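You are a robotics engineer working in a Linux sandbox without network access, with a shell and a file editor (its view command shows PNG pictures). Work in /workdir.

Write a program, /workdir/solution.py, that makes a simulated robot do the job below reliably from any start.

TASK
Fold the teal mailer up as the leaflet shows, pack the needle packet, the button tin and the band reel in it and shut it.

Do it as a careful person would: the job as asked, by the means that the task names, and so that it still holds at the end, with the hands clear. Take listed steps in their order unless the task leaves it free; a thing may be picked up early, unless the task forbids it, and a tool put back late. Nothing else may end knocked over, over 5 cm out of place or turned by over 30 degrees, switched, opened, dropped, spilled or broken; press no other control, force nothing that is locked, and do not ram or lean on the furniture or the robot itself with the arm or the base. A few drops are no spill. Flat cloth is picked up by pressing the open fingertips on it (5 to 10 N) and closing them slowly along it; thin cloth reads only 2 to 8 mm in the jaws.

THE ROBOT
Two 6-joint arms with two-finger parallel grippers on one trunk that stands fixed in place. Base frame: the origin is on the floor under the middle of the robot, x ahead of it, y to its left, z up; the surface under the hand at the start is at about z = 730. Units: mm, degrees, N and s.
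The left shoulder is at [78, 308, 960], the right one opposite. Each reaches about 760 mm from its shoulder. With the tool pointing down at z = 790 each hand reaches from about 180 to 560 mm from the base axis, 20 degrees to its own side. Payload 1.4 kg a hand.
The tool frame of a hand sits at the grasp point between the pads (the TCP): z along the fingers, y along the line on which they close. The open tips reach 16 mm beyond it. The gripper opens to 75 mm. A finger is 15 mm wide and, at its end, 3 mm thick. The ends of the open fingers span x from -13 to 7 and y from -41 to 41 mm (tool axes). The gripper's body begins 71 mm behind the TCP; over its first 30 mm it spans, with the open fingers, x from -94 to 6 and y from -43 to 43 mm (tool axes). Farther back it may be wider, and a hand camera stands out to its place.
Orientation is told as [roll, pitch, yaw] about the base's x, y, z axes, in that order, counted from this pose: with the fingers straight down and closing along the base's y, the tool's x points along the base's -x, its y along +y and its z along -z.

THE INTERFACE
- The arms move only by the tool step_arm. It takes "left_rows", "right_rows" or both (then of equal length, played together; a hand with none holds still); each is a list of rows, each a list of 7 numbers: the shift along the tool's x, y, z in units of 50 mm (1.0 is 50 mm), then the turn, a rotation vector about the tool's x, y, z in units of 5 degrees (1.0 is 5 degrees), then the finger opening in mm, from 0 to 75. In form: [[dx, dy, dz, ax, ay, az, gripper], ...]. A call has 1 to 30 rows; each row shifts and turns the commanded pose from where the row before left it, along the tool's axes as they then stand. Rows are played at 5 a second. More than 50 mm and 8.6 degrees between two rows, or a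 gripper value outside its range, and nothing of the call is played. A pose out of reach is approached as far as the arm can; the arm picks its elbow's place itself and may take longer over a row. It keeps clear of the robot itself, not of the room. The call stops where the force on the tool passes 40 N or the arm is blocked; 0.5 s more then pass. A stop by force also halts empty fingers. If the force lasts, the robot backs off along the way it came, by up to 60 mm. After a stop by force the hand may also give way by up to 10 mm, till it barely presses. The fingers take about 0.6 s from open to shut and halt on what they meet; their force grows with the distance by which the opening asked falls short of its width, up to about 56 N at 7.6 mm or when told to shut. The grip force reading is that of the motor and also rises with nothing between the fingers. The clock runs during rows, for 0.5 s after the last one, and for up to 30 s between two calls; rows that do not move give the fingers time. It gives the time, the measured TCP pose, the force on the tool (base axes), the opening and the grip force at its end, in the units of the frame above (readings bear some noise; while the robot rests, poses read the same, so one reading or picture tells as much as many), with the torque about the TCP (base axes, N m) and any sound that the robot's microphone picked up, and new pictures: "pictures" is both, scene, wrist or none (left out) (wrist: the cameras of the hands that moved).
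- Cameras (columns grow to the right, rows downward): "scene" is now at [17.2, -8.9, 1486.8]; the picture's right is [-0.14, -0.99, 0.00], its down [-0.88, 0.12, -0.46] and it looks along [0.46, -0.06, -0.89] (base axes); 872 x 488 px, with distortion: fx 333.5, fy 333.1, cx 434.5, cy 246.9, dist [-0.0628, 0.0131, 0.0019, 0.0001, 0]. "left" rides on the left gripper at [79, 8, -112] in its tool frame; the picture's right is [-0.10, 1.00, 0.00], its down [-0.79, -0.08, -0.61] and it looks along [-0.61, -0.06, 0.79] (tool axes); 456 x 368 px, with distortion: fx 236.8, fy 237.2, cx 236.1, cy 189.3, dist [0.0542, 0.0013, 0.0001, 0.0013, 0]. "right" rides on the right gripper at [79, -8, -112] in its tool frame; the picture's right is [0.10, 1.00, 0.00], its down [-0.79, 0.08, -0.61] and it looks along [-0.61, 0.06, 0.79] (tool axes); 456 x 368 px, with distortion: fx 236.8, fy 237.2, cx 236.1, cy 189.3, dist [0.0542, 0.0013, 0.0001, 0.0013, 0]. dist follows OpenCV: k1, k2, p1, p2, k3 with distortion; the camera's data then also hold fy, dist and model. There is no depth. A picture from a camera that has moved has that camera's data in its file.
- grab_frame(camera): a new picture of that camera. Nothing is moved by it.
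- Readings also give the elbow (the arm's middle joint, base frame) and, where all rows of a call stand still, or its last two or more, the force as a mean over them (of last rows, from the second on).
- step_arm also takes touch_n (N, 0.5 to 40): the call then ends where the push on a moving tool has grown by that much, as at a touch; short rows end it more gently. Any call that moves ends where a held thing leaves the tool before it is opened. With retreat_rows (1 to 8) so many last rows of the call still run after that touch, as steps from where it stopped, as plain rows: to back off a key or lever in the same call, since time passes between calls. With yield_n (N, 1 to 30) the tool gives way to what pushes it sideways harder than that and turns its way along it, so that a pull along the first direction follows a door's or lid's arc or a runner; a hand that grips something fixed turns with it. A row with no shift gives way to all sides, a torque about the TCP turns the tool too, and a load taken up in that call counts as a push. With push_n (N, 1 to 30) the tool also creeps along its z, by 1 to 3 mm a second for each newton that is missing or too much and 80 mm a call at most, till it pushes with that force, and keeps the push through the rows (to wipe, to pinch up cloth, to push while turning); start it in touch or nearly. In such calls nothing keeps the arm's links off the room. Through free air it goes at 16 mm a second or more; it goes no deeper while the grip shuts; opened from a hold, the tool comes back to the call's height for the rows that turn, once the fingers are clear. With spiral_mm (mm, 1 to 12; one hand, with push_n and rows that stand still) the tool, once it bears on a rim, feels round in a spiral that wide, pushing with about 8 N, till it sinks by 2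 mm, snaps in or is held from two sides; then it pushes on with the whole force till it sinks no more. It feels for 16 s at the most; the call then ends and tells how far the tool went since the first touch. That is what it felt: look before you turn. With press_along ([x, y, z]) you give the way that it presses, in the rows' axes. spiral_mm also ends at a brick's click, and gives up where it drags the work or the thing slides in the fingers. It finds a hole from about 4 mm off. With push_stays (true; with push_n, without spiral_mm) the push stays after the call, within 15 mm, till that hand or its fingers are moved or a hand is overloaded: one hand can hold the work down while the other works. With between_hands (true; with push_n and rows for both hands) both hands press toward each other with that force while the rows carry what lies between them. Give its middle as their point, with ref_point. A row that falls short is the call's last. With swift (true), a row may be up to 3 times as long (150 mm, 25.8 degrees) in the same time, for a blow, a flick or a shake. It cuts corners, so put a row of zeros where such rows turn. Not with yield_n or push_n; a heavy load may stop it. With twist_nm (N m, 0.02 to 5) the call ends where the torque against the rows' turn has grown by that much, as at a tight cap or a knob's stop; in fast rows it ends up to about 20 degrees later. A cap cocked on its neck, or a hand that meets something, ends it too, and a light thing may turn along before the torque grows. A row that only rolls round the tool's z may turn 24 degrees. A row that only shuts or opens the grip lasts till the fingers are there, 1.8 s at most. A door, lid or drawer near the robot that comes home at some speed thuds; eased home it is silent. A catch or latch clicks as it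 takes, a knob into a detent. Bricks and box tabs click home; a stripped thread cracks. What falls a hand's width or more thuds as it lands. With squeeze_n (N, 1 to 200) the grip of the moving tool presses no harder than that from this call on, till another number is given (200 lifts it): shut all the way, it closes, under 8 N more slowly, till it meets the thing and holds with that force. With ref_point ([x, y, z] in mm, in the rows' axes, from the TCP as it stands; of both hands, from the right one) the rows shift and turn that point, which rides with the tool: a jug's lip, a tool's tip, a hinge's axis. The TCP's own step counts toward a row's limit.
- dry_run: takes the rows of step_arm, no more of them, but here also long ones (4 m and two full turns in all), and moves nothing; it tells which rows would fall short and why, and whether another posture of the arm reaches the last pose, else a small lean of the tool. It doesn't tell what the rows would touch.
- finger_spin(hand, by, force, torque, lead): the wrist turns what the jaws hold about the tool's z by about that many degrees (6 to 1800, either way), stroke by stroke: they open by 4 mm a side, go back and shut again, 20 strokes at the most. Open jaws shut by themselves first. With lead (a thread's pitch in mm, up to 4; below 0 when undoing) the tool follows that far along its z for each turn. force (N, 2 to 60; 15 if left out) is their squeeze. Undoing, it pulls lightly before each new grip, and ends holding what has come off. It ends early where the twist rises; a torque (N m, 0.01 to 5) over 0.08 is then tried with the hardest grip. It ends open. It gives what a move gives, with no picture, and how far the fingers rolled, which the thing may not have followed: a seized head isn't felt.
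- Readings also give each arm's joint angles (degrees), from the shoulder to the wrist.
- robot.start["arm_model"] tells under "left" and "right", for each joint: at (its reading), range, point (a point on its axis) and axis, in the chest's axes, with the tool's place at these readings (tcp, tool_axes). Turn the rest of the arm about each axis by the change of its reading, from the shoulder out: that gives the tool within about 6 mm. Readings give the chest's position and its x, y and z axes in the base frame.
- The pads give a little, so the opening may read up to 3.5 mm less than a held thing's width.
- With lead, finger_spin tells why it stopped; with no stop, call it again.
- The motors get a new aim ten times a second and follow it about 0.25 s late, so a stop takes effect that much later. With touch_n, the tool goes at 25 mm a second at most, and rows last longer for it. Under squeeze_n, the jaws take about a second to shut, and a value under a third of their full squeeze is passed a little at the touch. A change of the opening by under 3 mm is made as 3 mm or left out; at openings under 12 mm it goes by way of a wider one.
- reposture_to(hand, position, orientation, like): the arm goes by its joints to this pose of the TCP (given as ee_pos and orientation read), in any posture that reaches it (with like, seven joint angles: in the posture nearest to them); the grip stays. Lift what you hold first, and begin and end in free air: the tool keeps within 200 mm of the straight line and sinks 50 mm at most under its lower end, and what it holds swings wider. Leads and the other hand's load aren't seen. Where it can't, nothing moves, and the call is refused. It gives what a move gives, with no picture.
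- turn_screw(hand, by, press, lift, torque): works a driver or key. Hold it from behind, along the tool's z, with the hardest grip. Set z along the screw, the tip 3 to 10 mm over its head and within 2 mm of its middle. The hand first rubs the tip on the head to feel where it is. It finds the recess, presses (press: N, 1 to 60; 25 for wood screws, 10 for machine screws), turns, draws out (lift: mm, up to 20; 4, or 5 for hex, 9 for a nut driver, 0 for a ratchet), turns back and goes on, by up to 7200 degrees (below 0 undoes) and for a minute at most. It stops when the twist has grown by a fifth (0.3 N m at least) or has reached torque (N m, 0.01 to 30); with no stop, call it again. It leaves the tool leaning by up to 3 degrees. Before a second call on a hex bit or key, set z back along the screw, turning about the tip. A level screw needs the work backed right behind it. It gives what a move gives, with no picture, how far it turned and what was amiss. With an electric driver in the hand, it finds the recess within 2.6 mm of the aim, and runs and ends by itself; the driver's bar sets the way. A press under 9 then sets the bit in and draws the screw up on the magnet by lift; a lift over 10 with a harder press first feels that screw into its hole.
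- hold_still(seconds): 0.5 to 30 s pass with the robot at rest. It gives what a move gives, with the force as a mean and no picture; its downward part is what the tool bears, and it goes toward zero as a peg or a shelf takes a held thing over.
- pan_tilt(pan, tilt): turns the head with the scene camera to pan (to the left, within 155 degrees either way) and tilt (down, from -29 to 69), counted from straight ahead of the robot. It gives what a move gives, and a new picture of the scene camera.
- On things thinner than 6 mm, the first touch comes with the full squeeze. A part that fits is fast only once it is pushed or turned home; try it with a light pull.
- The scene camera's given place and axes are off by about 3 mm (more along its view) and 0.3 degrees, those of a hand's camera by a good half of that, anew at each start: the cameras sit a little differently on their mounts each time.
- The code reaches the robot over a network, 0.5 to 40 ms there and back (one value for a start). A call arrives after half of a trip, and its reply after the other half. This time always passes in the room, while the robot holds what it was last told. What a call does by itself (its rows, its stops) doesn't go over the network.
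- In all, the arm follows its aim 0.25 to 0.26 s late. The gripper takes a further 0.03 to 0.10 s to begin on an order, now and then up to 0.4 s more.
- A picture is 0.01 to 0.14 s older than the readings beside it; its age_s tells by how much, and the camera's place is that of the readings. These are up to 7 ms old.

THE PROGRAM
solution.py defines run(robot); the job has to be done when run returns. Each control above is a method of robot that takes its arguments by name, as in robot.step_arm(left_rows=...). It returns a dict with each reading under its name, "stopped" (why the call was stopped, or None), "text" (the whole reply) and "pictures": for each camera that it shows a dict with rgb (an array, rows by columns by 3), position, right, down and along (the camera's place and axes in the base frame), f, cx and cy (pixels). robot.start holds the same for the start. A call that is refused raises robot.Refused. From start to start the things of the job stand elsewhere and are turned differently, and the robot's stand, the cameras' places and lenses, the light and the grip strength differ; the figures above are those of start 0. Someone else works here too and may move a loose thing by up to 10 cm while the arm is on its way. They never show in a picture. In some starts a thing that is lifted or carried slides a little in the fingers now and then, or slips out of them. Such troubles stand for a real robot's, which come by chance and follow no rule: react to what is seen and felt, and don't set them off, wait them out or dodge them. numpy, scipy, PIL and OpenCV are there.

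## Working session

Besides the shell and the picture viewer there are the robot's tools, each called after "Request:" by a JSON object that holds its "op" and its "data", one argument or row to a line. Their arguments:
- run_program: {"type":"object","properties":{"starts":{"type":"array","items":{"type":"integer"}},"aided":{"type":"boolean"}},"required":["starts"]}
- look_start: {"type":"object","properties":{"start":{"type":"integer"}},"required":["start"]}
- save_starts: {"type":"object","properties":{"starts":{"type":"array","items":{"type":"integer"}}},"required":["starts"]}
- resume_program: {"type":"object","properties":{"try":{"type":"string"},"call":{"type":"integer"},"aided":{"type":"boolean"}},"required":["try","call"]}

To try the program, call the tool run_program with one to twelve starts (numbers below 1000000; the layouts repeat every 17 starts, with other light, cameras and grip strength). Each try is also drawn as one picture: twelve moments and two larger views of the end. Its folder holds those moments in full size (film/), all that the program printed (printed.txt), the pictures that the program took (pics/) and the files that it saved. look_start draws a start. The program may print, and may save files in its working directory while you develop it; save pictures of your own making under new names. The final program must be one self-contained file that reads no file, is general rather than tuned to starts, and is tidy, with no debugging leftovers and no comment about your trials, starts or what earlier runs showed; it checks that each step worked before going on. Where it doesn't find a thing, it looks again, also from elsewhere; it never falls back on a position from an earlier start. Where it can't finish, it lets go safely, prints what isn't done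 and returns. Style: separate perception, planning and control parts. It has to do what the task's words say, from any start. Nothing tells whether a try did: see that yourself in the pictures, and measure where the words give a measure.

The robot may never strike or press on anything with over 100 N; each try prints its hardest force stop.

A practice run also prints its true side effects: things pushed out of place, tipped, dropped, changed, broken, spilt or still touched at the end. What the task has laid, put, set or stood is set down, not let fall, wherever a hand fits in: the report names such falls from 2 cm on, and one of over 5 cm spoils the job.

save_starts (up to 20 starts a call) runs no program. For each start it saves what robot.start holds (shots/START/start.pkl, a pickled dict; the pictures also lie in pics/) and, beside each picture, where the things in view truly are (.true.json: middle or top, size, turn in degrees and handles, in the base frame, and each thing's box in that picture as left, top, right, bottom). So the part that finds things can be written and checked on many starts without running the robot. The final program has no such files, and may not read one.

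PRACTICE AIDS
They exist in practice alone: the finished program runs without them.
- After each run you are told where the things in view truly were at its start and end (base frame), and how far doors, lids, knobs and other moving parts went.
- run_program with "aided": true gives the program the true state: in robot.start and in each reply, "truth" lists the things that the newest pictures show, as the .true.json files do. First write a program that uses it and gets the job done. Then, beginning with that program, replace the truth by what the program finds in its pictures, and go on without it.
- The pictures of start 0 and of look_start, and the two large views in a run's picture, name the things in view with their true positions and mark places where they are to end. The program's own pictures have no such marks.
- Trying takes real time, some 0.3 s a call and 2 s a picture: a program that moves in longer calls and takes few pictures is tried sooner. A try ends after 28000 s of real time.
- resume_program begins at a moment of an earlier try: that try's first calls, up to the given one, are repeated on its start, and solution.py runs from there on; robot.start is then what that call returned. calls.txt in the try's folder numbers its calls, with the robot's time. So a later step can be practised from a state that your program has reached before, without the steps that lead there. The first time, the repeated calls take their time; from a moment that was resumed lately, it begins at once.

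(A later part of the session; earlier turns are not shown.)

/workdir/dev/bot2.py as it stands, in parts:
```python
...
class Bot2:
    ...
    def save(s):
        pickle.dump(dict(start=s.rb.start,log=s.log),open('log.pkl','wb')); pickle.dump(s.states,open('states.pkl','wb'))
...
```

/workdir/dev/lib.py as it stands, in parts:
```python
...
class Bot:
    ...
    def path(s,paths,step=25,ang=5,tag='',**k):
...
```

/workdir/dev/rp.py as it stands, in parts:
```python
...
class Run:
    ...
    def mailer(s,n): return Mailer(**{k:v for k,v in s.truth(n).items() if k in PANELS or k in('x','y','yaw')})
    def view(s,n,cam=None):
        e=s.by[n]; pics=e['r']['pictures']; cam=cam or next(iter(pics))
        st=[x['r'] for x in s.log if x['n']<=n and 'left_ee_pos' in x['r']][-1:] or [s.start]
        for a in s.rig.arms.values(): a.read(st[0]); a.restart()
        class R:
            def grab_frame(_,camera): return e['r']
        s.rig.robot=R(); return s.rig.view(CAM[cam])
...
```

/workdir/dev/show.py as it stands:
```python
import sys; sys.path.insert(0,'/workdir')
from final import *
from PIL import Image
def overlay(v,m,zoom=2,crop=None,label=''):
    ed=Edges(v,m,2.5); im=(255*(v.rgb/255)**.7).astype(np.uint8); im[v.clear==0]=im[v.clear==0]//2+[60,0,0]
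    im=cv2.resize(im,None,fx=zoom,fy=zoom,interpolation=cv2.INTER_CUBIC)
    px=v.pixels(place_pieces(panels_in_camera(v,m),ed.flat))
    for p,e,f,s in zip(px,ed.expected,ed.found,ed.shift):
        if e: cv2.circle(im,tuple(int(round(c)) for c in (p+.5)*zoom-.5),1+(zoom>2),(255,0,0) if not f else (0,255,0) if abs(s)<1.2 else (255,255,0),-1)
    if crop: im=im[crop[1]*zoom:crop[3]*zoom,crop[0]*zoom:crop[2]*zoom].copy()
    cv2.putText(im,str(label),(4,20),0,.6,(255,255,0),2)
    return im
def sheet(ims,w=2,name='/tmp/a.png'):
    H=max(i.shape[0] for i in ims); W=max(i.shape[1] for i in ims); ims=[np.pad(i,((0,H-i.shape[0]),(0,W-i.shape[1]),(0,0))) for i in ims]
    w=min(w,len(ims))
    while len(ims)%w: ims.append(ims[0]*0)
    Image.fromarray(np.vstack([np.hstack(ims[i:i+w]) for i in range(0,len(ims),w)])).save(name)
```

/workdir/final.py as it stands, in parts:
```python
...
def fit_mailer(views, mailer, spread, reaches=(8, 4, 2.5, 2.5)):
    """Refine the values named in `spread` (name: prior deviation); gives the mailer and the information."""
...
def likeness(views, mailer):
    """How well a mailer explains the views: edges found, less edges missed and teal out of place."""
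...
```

View /tmp/a.png

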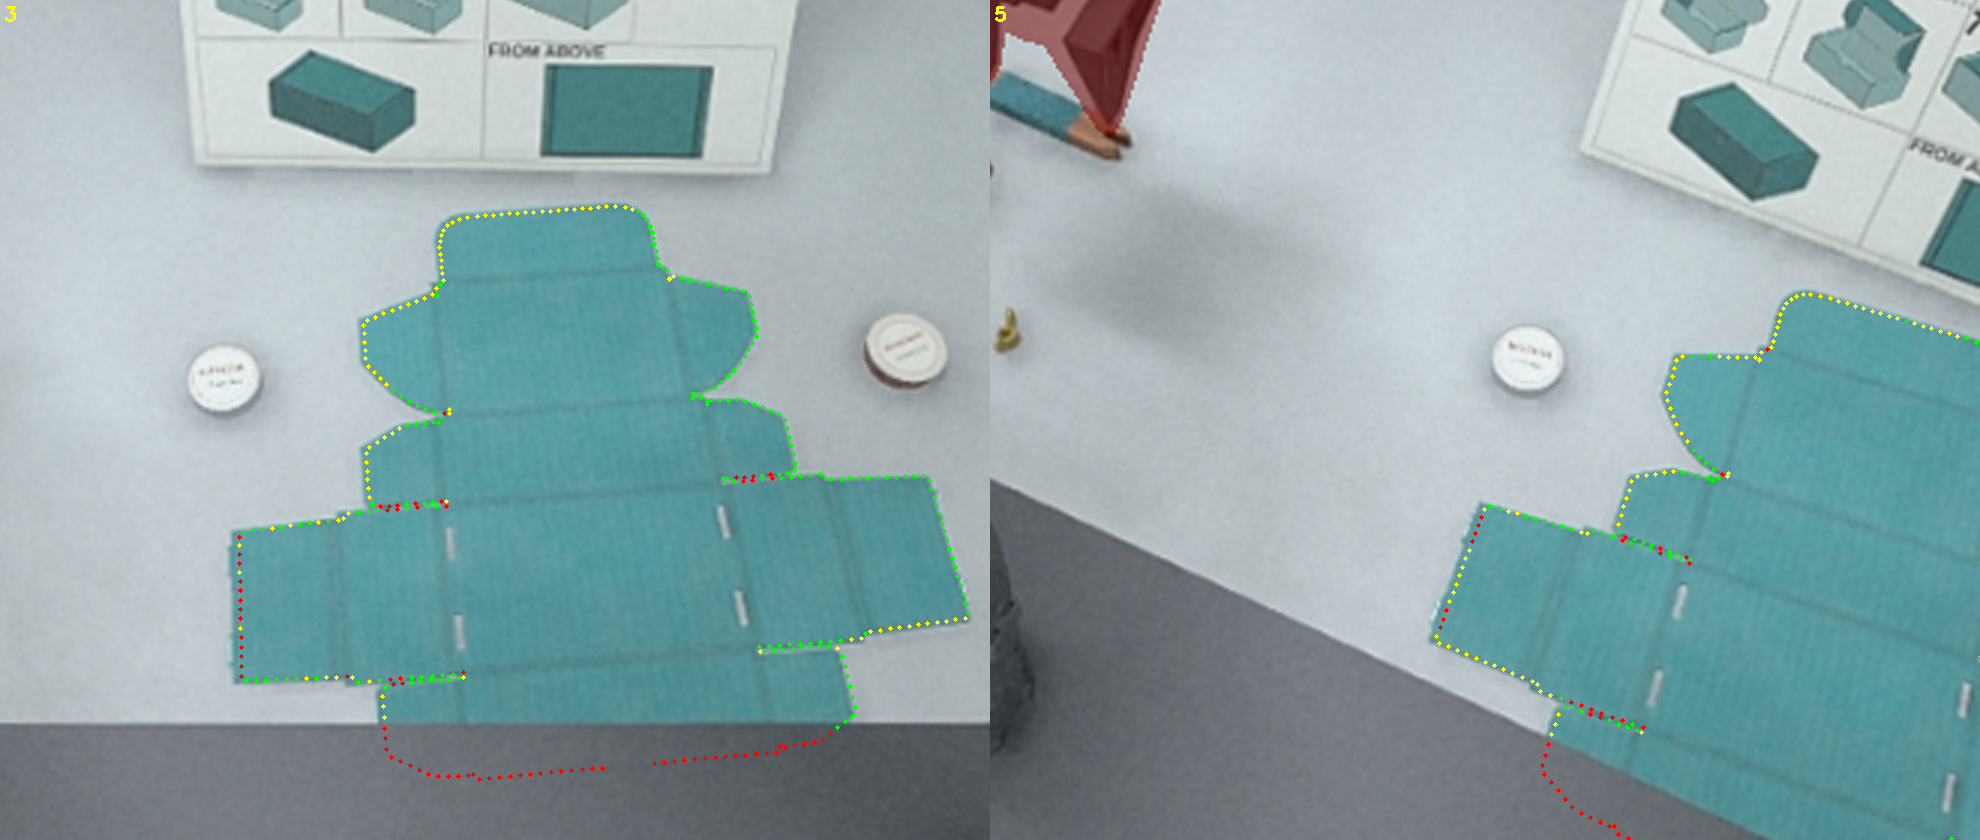

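View /workdir/runs/076_start95/film.png

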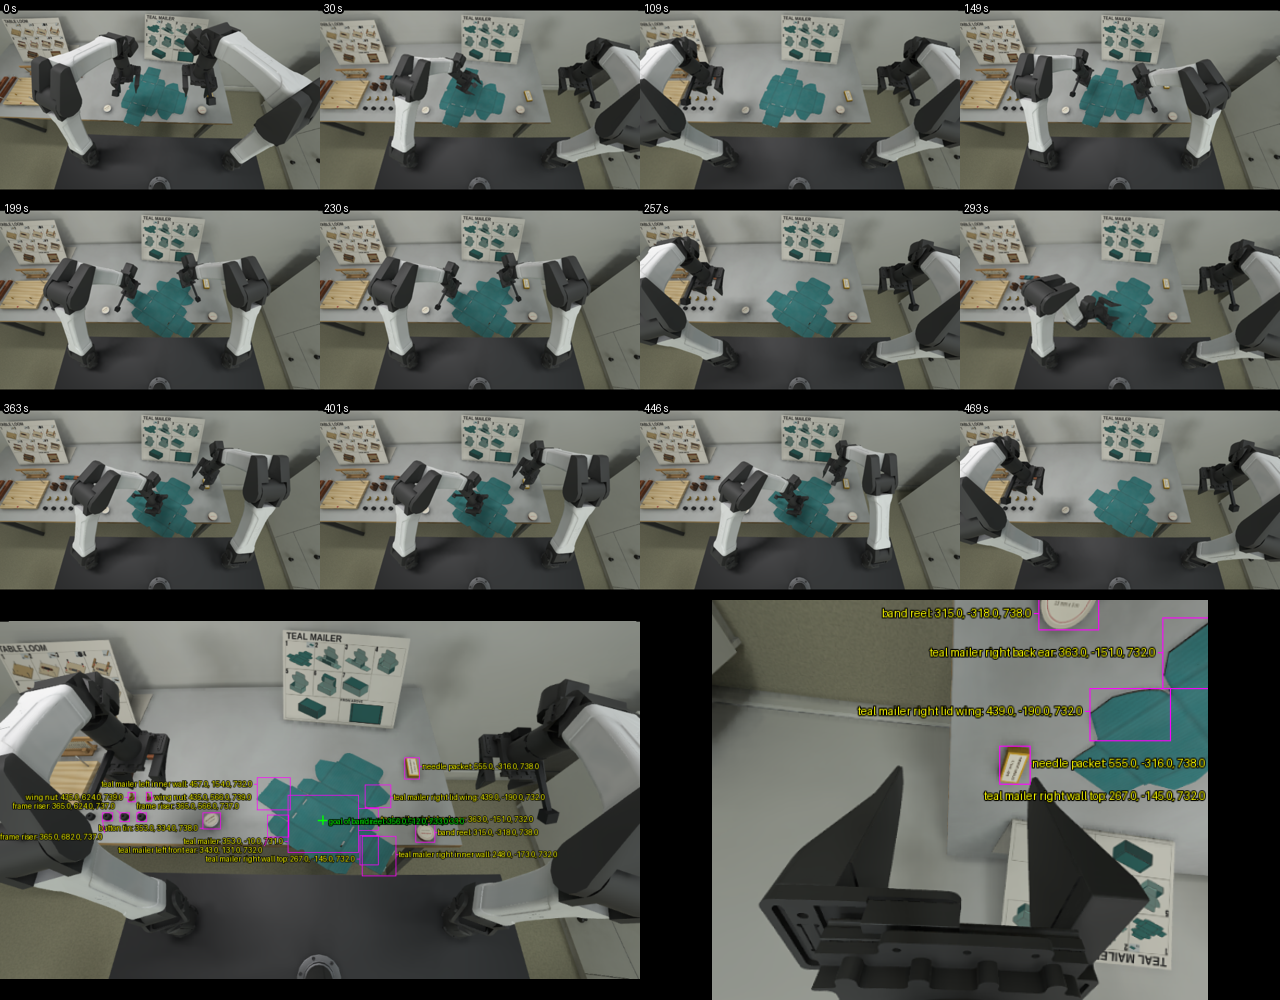

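```bash
cd /workdir && python3 dev/rp.py 076_start95 84 88;  python3 dev/rp.py 076_start95 105 110; python3 dev/rp.py 076_start95 181 194; echo;  python3 dev/rp.py 076_start113 94 112;  python3 dev/rp.py 076_start40 113 123
```

```text
84 drag:1301 l [-55.  -85.1  51.2] e[-0.  -0.  -1.8] F[ 0.4 -0.3  1.5] o0 | r [ 54.9 180.9  52.3] e[-0.2  0.9 -0.6] F[-0.2 -0.1 -0.5] o0
85 look:1236  scene
86 drag:1305 l [-55.1 -85.9   3.6] e[-0.  -1.  -0.4] F[-0.   0.2 -6.3] o0 | r [ 55.9 180.1   5.3] e[0.8 0.1 1.4] F[-0.5 -0.1 -7.2] o0
87 drag:1309 
88 withdraw:2140 l [ 69.1 -96.    0.3] e[ 0.  -0.1 -0.1] F[-0.1  0.  -0.2] o0 | r [ 15.2 214.3   9.9] e[-21.   16.1   5.9] F[ 3.5 -2.7  3.1] o0
105 drag:1301 l [-185.   -18.1   36. ] e[ -0.1 -18.  -17. ] F[0.6 0.4 5.6] o0 | r [ 44.8 202.3  65.3] e[-10.3  22.3  12.4] F[ 3.1 -5.   4.7] o0
106 look:1236  scene
107 drag:1305 l [-184.9  -20.3    2.2] e[ -0.  -20.2  -1.8] F[ 0.2  1.6 -6.4] o0 | r [ 47.5 202.9   6.5] e[-7.6 22.9  2.5] F[ 2.  -4.  -1.1] o0
108 drag:1309 l [-184.   -19.5    3.3] e[-11.4  -4.2  -0.7] F[ 2.3 -0.6 -3. ] o0 | r [ 42.8 206.9   6.8] e[-8.6 22.6  2.9] F[ 2.  -3.9 -1.3] o0
109 drag:1311 l [-176.   -33.1   39.4] e[ -3.4 -17.7 -13.5] F[1.1 0.8 4.3] o0 | r [ 40.5 206.8  65. ] e[-10.9  22.4  12. ] F[ 3.3 -4.9  4.8] o0
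110 look:1236  scene
181 start_back_wall:1350 r [105.7 246.1 115.1] e[-4.4 16.1 15.1] F[ 2.9 -3.2  3. ] o75
182 approach:1267 l [ -8.7 -13.9  35.6] e[  1.4 -18.8 -17.4] F[-2.   0.4  5.6] o70
183 look:1236  scene
184 press_down:1277 l [ -8.2 -15.6   3.6] e[  1.9 -20.5  -1.4] F[ -0.5   0.3 -21.9] o70
185 work_under_edge:1337 r [ 79.3 257.9  59.2] e[-9.2 23.9 19.2] F[ 1.4 -3.   0.9] o75
186 look:1236  scene
187 look:1236  right
188 work_under_edge:1345 r [ 76.6 258.8  14.8] e[-10.   24.9  14.8] F[ 1.3 -2.8 -0. ] o75
189 work_under_edge:1345 r [ 42.  265.9  21.7] e[-35.6  32.   21.7] F[ 0.8 -2.9 -1.1] o75
190 work_under_edge:1345 r [ 37.8 267.8  34.3] e[-39.7  33.9  27.4] F[ 1.5 -3.2 -0.6] o75
191 work_under_edge:1345 r [ 42.5 261.4  43.1] e[-35.1  27.5  36.2] F[ 2.1 -3.2 -1.4] o75
192 work_under_edge:1345 r [ 46.  262.3  36.1] e[-22.5  28.4  29.2] F[ 1.4 -2.7 -2.9] o75
193 swing_lid:1325 r [ 51.1 247.8  62.9] e[-8.9 23.  18.6] F[ 1.6 -3.  -3.8] o72
194 look:1236  scene

94 start_back_wall:1350 l [-111.9  228.   100.4] e[-1.8 -2.   0.4] F[0.1 0.1 0.3] o75
95 approach:1267 r [12.5 -0.3 49. ] e[ 2.4 -5.2 -4. ] F[ 0.5 -0.5  1.3] o70
96 look:1236  scene
97 press_down:1277 r [9.9 2.1 5.4] e[-0.1 -2.9  0.5] F[  0.2  -0.  -21.7] o70
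98 work_under_edge:1337 l [-88.6 232.1  40.6] e[-0.  -1.8  0.7] F[-0.1  0.1  1. ] o75
99 look:1236  scene
100 look:1236  left
101 work_under_edge:1345 l [-87.8 231.7  -0.6] e[-1.3 -2.2 -0.6] F[-0.4  0.1  1. ] o75
102 work_under_edge:1345 l [-78.3 232.1   0.1] e[-0.7 -1.8  0.1] F[ 3.8  0.3 -1.9] o75
103 work_under_edge:1345 l [-78.3 232.1   3.1] e[-0.8 -1.9 -3.9] F[3.6 0.2 0.1] o75
104 work_under_edge:1345 l [-74.6 231.7   6.1] e[ 3.  -2.2 -0.9] F[ 2.7 -0.1  1.3] o75
105 work_under_edge:1345 l [-71.9 231.6   4.8] e[-3.4 -2.3 -2.2] F[2.6 0.2 0.1] o75
106 swing_lid:1325 l [-70.9 226.1  32.7] e[-10.8   1.3 -11.5] F[ 1.5 -0.6  1.8] o72
107 look:1236  scene
108 swing_lid:1325 l [-61.2 226.2  38.6] e[-0.4  0.1 -0. ] F[-0.5 -0.1  1.3] o72
109 lift_off:1281 r [ 8.9  4.3 34. ] e[-0.9 -0.6 -0.9] F[ 0.9 -0.8  1.7] o70
110 start_back_wall:1358 r [174.4   2.   50. ] e[2.4 2.1 0.1] F[-0.7  0.5 -1.6] o70
111 start_back_wall:1359 l [-120.5  226.4   38.3] e[ 0.2  0.3 -0.3] F[-0.6 -0.4  0. ] o72
112 look:1236  scene
113 press_down:1277 l [-9.4  2.8  5.4] e[ 0.6 -2.1  0.5] F[  0.2   0.4 -22.8] o70
114 work_under_edge:1337 r [ 88.7 233.   39.8] e[ 0.1 -0.9 -0.2] F[0.1 0.  0.8] o75
115 look:1236  scene
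116 look:1236  right
117 work_under_edge:1345 r [ 87.5 232.3  -0.1] e[ 1.  -1.6 -0.1] F[-0.1  0.1 -0.8] o75
118 work_under_edge:1345 r [ 77.5 233.2  -0.1] e[-0.  -0.7 -0.1] F[-3.5  0.2 -1.5] o75
119 work_under_edge:1345 r [ 77.1 233.7   4.7] e[-0.4 -0.2 -2.3] F[-3.4  0.1 -0.3] o75
120 work_under_edge:1345 r [ 73.6 233.1   8.6] e[-4.  -0.8  1.6] F[-3.5  0.6 -0.7] o75
121 work_under_edge:1345 r [ 70.2 233.2   5.1] e[ 1.7 -0.7 -1.8] F[-2.2  0.   0.8] o75
122 swing_lid:1325 r [ 66.3 226.7  36. ] e[ 6.3  2.  -8.2] F[-0.5 -0.5  2. ] o72
123 look:1236  scene
```

```bash
cd /workdir && sed -n 57,115p runs/076_start40/out.txt | cut -c1-170 | grep -v "^#[0-9]* approach\|hold_lid"; sed -n 12,20p runs/076_start113/out.txt | cut -c1-170;  sed -n 73,120p runs/076_start113/out.txt | cut -c1-170 | grep -v "^#[0-9]* approach\|hold_lid"; python3 -c "
from PIL import Image
a=[Image.open(f'/workdir/runs/076_start{s}/film.png').crop((0,600,1280,1000)) for s in (40,113)]
im=Image.new('RGB',(1280,800)); im.paste(a[0],(0,0)); im.paste(a[1],(0,400)); im.save('/tmp/a.png')"
```

```text
== 9 roll the right side wall over from #359 t=723
#363 inspect (400,3,-90) d(2,1,-0) F=88/88 B=89/88 ro=1/1 rt=2/1 ri=1/1
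#384 STOP stopped in row 2 (right hand): the held thing left the tool; the commanded pose is now the measured one <lambda>:2080 roll_flap:1637 latch_flap:1650
#384 NOTE stopped in row 2 (right hand) the held thing left the tool; the commanded pose is now the measured one
#385 STOP stopped in row 6 (right hand): the held thing left the tool; the commanded pose is now the measured one roll_flap:1637 latch_flap:1650 after_stop:1001
#385 NOTE stopped in row 6 (right hand) the held thing left the tool; the commanded pose is now the measured one
#388 NOTE heard click, click
#397 inspect (393,2,-91) d(3,1,0) F=88/89 B=90/89 ro=89/90 rt=75/81 ri=96/98
== 10 pack the needle packet, the button tin and the band reel from #397 t=793
#399 take_stock (393,2,-90) d(3,1,1) things packet[476. 171.   8.] tin[-316.  -80.    8.] reel[457.   8.   8.] 
#409 pack (393,2,-90) d(3,1,1) 
#416 take_stock (393,2,-90) d(3,1,1) things packet[-0.  0. 11.] tin[-316.  -80.    8.] reel[457.   8.   8.] 
#426 pack (393,1,-90) d(3,0,1) 
#433 take_stock (393,1,-90) d(3,1,-0) things packet[ 1.  1. 11.] tin[-42.  13.  11.] reel[456.   6.   8.] 
#443 pack (393,1,-90) d(3,1,-0) 
#450 take_stock (392,1,-91) d(3,1,0) things packet[ 0.  1. 11.] tin[-43.  14.  11.] reel[44. 11. 11.] 
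== 11 fold the tuck flap from #451 t=892
#455 inspect (391,1,-91) d(2,1,0) L=-1/-1 T=-1/0
#479 inspect (389,0,-91) d(3,1,-1) L=1/-1 T=67/69
== 12 fold the left wing from #479 t=937
#483 inspect (389,0,-91) d(3,1,-1) L=1/-1 T=67/69 lw=1/0
#506 inspect (395,-1,-91) d(2,1,1) L=2/0 T=67/68 lw=89/87
#528 inspect (398,-1,-92) d(1,1,0) L=3/2 T=67/68 lw=95/94
== 13 fold the right wing from #528 t=1036
#532 inspect (399,-1,-91) d(2,1,1) L=3/2 T=67/68 rw=2/0
#555 inspect (399,-2,-92) d(2,1,1) L=3/0 T=67/69 rw=94/93
== 14 shut the lid from #555 t=1086
#559 inspect (400,-2,-92) d(3,1,1) B=94/90 L=-4/0 T=70/69
#572 inspect (398,-3,-92) d(3,1,-0) B=94/91 L=40/42 T=66/69
#573 t=1128 true (395,-4,-92) tilt 0 B=91 F=90 L=42 T=69 lw=94 rw=93
#574 t=1130 true (395,-4,-92) tilt 0 B=91 F=90 L=42 T=69 lw=94 rw=93
#576 t=1133 true (393,-4,-92) tilt 0 B=91 F=90 L=42 T=69 lw=94 rw=93
#577 t=1134 true (393,-4,-92) tilt 0 B=91 F=90 L=44 T=70 lw=94 rw=93
#578 t=1135 true (393,-4,-92) tilt 0 B=91 F=90 L=51 T=80 lw=94 rw=93
#579 t=1136 true (393,-4,-92) tilt 0 B=91 F=90 L=54 T=100 lw=94 rw=93
#580 t=1137 true (394,-9,-92) tilt 0 B=91 F=90 L=52 T=122 lw=94 rw=93
#581 t=1138 true (395,-9,-92) tilt 0 B=91 F=90 L=59 T=119 lw=94 rw=93
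#582 t=1139 true (395,-9,-92) tilt 0 B=91 F=90 L=64 T=118 lw=94 rw=93
#583 t=1141 true (394,-9,-92) tilt 0 B=91 F=90 L=65 T=117 lw=94 rw=93
#584 t=1143 true (390,-3,-93) tilt 0 B=91 F=90 L=80 T=98 lw=94 rw=93
#585 t=1145 true (390,-3,-93) tilt 0 B=91 F=90 L=81 T=98 lw=94 rw=93
#586 t=1147 true (389,-3,-93) tilt 0 B=91 F=90 L=81 T=98 lw=94 rw=93
#587 t=1150 true (389,-3,-93) tilt 0 B=91 F=90 L=81 T=98 lw=94 rw=93
#589 tuck_in (392,-2,-94) d(3,1,-1) L=78/81 T=100/98
#596 inspect (386,0,-93) d(2,1,-0) B=93/91 L=94/92 T=89/88
after 30 s B=91 F=89 L=92 T=88 lw=94 rw=93
== end #599 t=1204
== 2 fold the back wall up from #92 t=218
#93 back_wall (343,-1,-61) d(1,-1,-1) B=0/-0 lbe=1/0 rbe=0/0
#96 approach (343,-0,-61) d(1,-0,-1) 
#100 work_under_edge (342,-1,-61) d(0,-1,-1) 
#107 start_back_wall (343,-1,-61) d(-0,-1,0) B=12/8
#112 start_back_wall (343,-0,-61) d(0,-0,0) B=9/16
#112 >>> the back crease did not take; trying again
#118 back_wall (343,0,-61) d(-2,-1,-0) B=0/16 lbe=-1/0 rbe=0/0
#121 approach (343,1,-61) d(-2,-0,-0) B=0/16
== 10 pack the needle packet, the button tin and the band reel from #406 t=803
#408 take_stock (398,-0,-91) d(1,-1,0) things packet[359. 217.   8.] tin[-306.  147.    8.] reel[477. -43.   8.] 
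#418 pack (398,-0,-91) d(1,-1,0) 
#425 take_stock (398,0,-91) d(1,-1,0) things packet[ 0. -1. 11.] tin[-306.  146.    8.] reel[477. -43.   8.] 
#435 pack (398,-1,-91) d(2,-1,0) 
#442 take_stock (397,-0,-91) d(2,-0,-1) things packet[ 1. -1. 11.] tin[-42.  11.  11.] reel[476. -45.   8.] 
#452 pack (397,-0,-91) d(2,-0,-1) 
#459 take_stock (397,-0,-91) d(2,-0,0) things packet[ 1. -1. 11.] tin[-43.  11.  11.] reel[44. 12. 11.] 
== 11 fold the tuck flap from #460 t=906
#464 inspect (394,-1,-91) d(-1,-1,0) L=-2/-1 T=-0/0
#488 inspect (395,-3,-90) d(1,-1,-0) L=0/-0 T=65/65
== 12 fold the left wing from #488 t=952
#492 inspect (395,-3,-90) d(1,-1,-0) L=0/-0 T=65/65 lw=0/1
#516 inspect (397,-3,-91) d(-0,-1,0) L=0/-0 T=65/65 lw=92/90
== 13 fold the right wing from #516 t=1003
#520 inspect (396,-3,-91) d(-1,-1,0) L=-0/-0 T=65/65 rw=0/0
#544 inspect (401,-3,-91) d(-1,-1,-1) L=1/1 T=65/65 rw=96/94
== 14 shut the lid from #544 t=1054
#548 inspect (401,-3,-91) d(-1,-1,-1) B=90/90 L=1/1 T=65/65
#561 inspect (400,-3,-91) d(-1,-1,-1) B=91/91 L=40/39 T=66/65
#562 t=1094 true (401,-2,-90) tilt 0 B=91 F=90 L=39 T=65 lw=90 rw=94
#563 t=1098 true (401,-2,-90) tilt 0 B=91 F=90 L=39 T=65 lw=90 rw=94
#565 t=1100 true (401,-2,-90) tilt 0 B=91 F=90 L=39 T=65 lw=90 rw=94
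#566 t=1101 true (401,-2,-90) tilt 0 B=91 F=90 L=42 T=66 lw=90 rw=94
#567 t=1103 true (403,-2,-91) tilt 0 B=91 F=90 L=48 T=80 lw=90 rw=94
#568 t=1104 true (403,-2,-91) tilt 0 B=91 F=90 L=50 T=100 lw=90 rw=94
#569 t=1105 true (402,-8,-90) tilt 0 B=91 F=90 L=48 T=125 lw=90 rw=94
#570 t=1106 true (402,-8,-90) tilt 0 B=91 F=90 L=54 T=123 lw=90 rw=94
#571 t=1107 true (402,-8,-90) tilt 0 B=91 F=90 L=59 T=120 lw=90 rw=94
#572 t=1108 true (402,-8,-90) tilt 0 B=91 F=90 L=61 T=119 lw=90 rw=94
#573 t=1110 true (403,-4,-91) tilt 0 B=91 F=90 L=74 T=102 lw=90 rw=94
#574 t=1112 true (403,-4,-91) tilt 0 B=91 F=90 L=74 T=102 lw=90 rw=94
#575 t=1114 true (402,-4,-91) tilt 0 B=91 F=90 L=74 T=102 lw=90 rw=94
#576 t=1117 true (402,-4,-91) tilt 0 B=91 F=90 L=74 T=102 lw=90 rw=94
#578 tuck_in (403,-5,-92) d(1,-1,-1) L=78/74 T=100/102
#585 inspect (401,-4,-91) d(-0,-1,-0) B=91/91 L=89/92 T=92/88
after 30 s B=91 F=89 L=92 T=88 lw=90 rw=94
== end #588 t=1171
```

View /tmp/a.png

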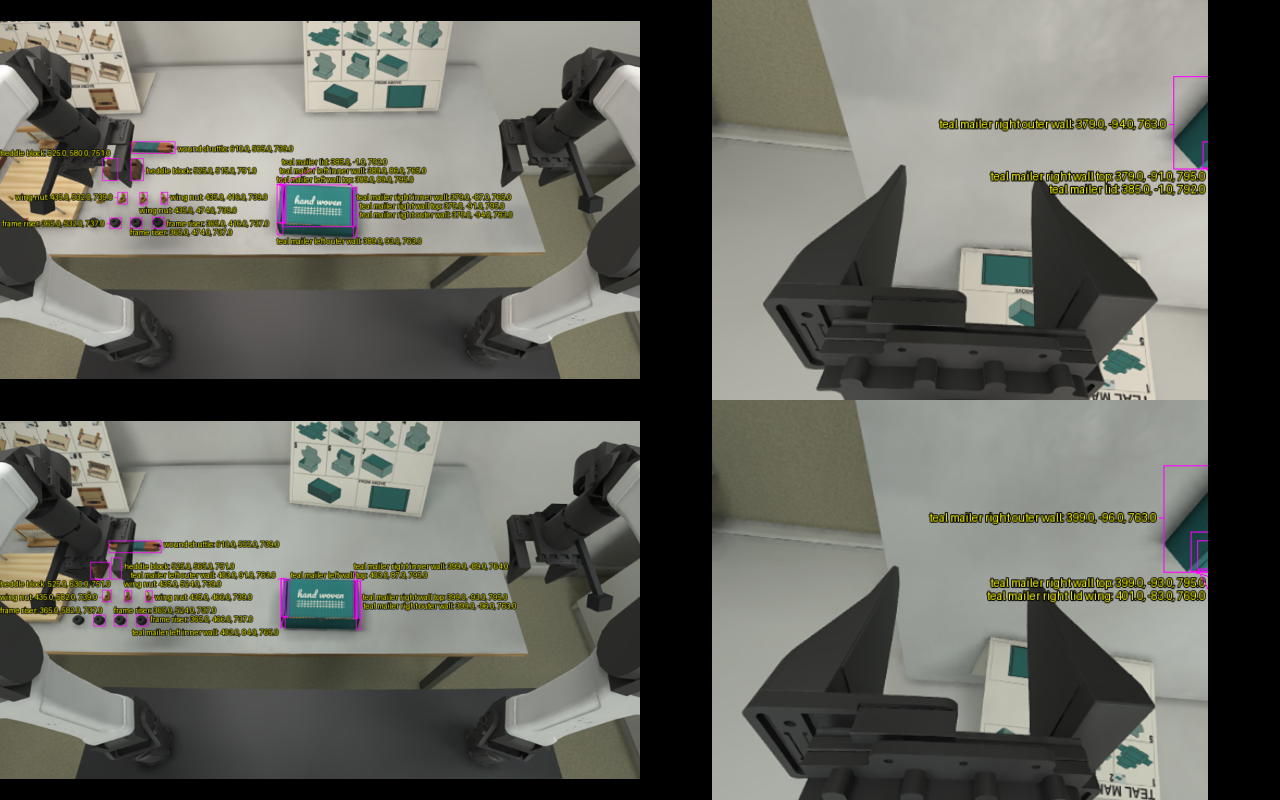

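```bash
cd /workdir && python3 - <<'E'
import sys; sys.path.insert(0,'dev')
from rp import *
r=Run('076_start113')
ims=[]
for n in (112,118):
    v=r.view(n); t=r.mailer(n); print({k:round(x,1) for k,x in t.values.items() if abs(x)>1})
    t=fit_mailer([v],t,{"x":8,"y":8,"yaw":4},(6,3))[0]
    print([(a,round(likeness([v],t.but(back=a)))) for a in range(0,26,2)])
    ims.append(overlay(v,t,3,(290,90,620,380),n))
sheet(ims[:2],2)
E
sed -n 18,27p runs/076_start113/out.txt | cut -c1-170
```

```text
{'x': 343.0, 'z': 730.0, 'yaw': -61.0, 'back': 15.7}
[(0, -2142), (2, -1983), (4, -1778), (6, -1519), (8, -1421), (10, -1578), (12, -1833), (14, -2002), (16, -2142), (18, -2285), (20, -2411), (22, -2522), (24, -2617)]
{'x': 345.0, 'z': 730.0, 'yaw': -61.0, 'back': 15.6}
[(0, -2492), (2, -2744), (4, -3034), (6, -3218), (8, -3421), (10, -3606), (12, -3760), (14, -3894), (16, -4015), (18, -4128), (20, -4240), (22, -4330), (24, -4421)]
#112 >>> the back crease did not take; trying again
#118 back_wall (343,0,-61) d(-2,-1,-0) B=0/16 lbe=-1/0 rbe=0/0
#121 approach (343,1,-61) d(-2,-0,-0) B=0/16
#125 work_under_edge (343,-1,-61) d(-0,-1,-0) B=0/15
#132 start_back_wall (344,-0,-62) d(1,-0,-1) B=17/17
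#137 start_back_wall (344,-0,-62) d(1,-0,-1) B=18/17
#140 approach (344,-0,-62) d(1,-0,-1) 
#146 finish_back_wall (344,-0,-62) d(1,-0,-1) B=75/75 L=2/1
#165 finish_back_wall (343,-1,-61) d(1,-1,-0) B=86/86 L=1/0 lbe=-13/-11 rbe=-13/-11
== 3 fold the front wall up from #165 t=369
```

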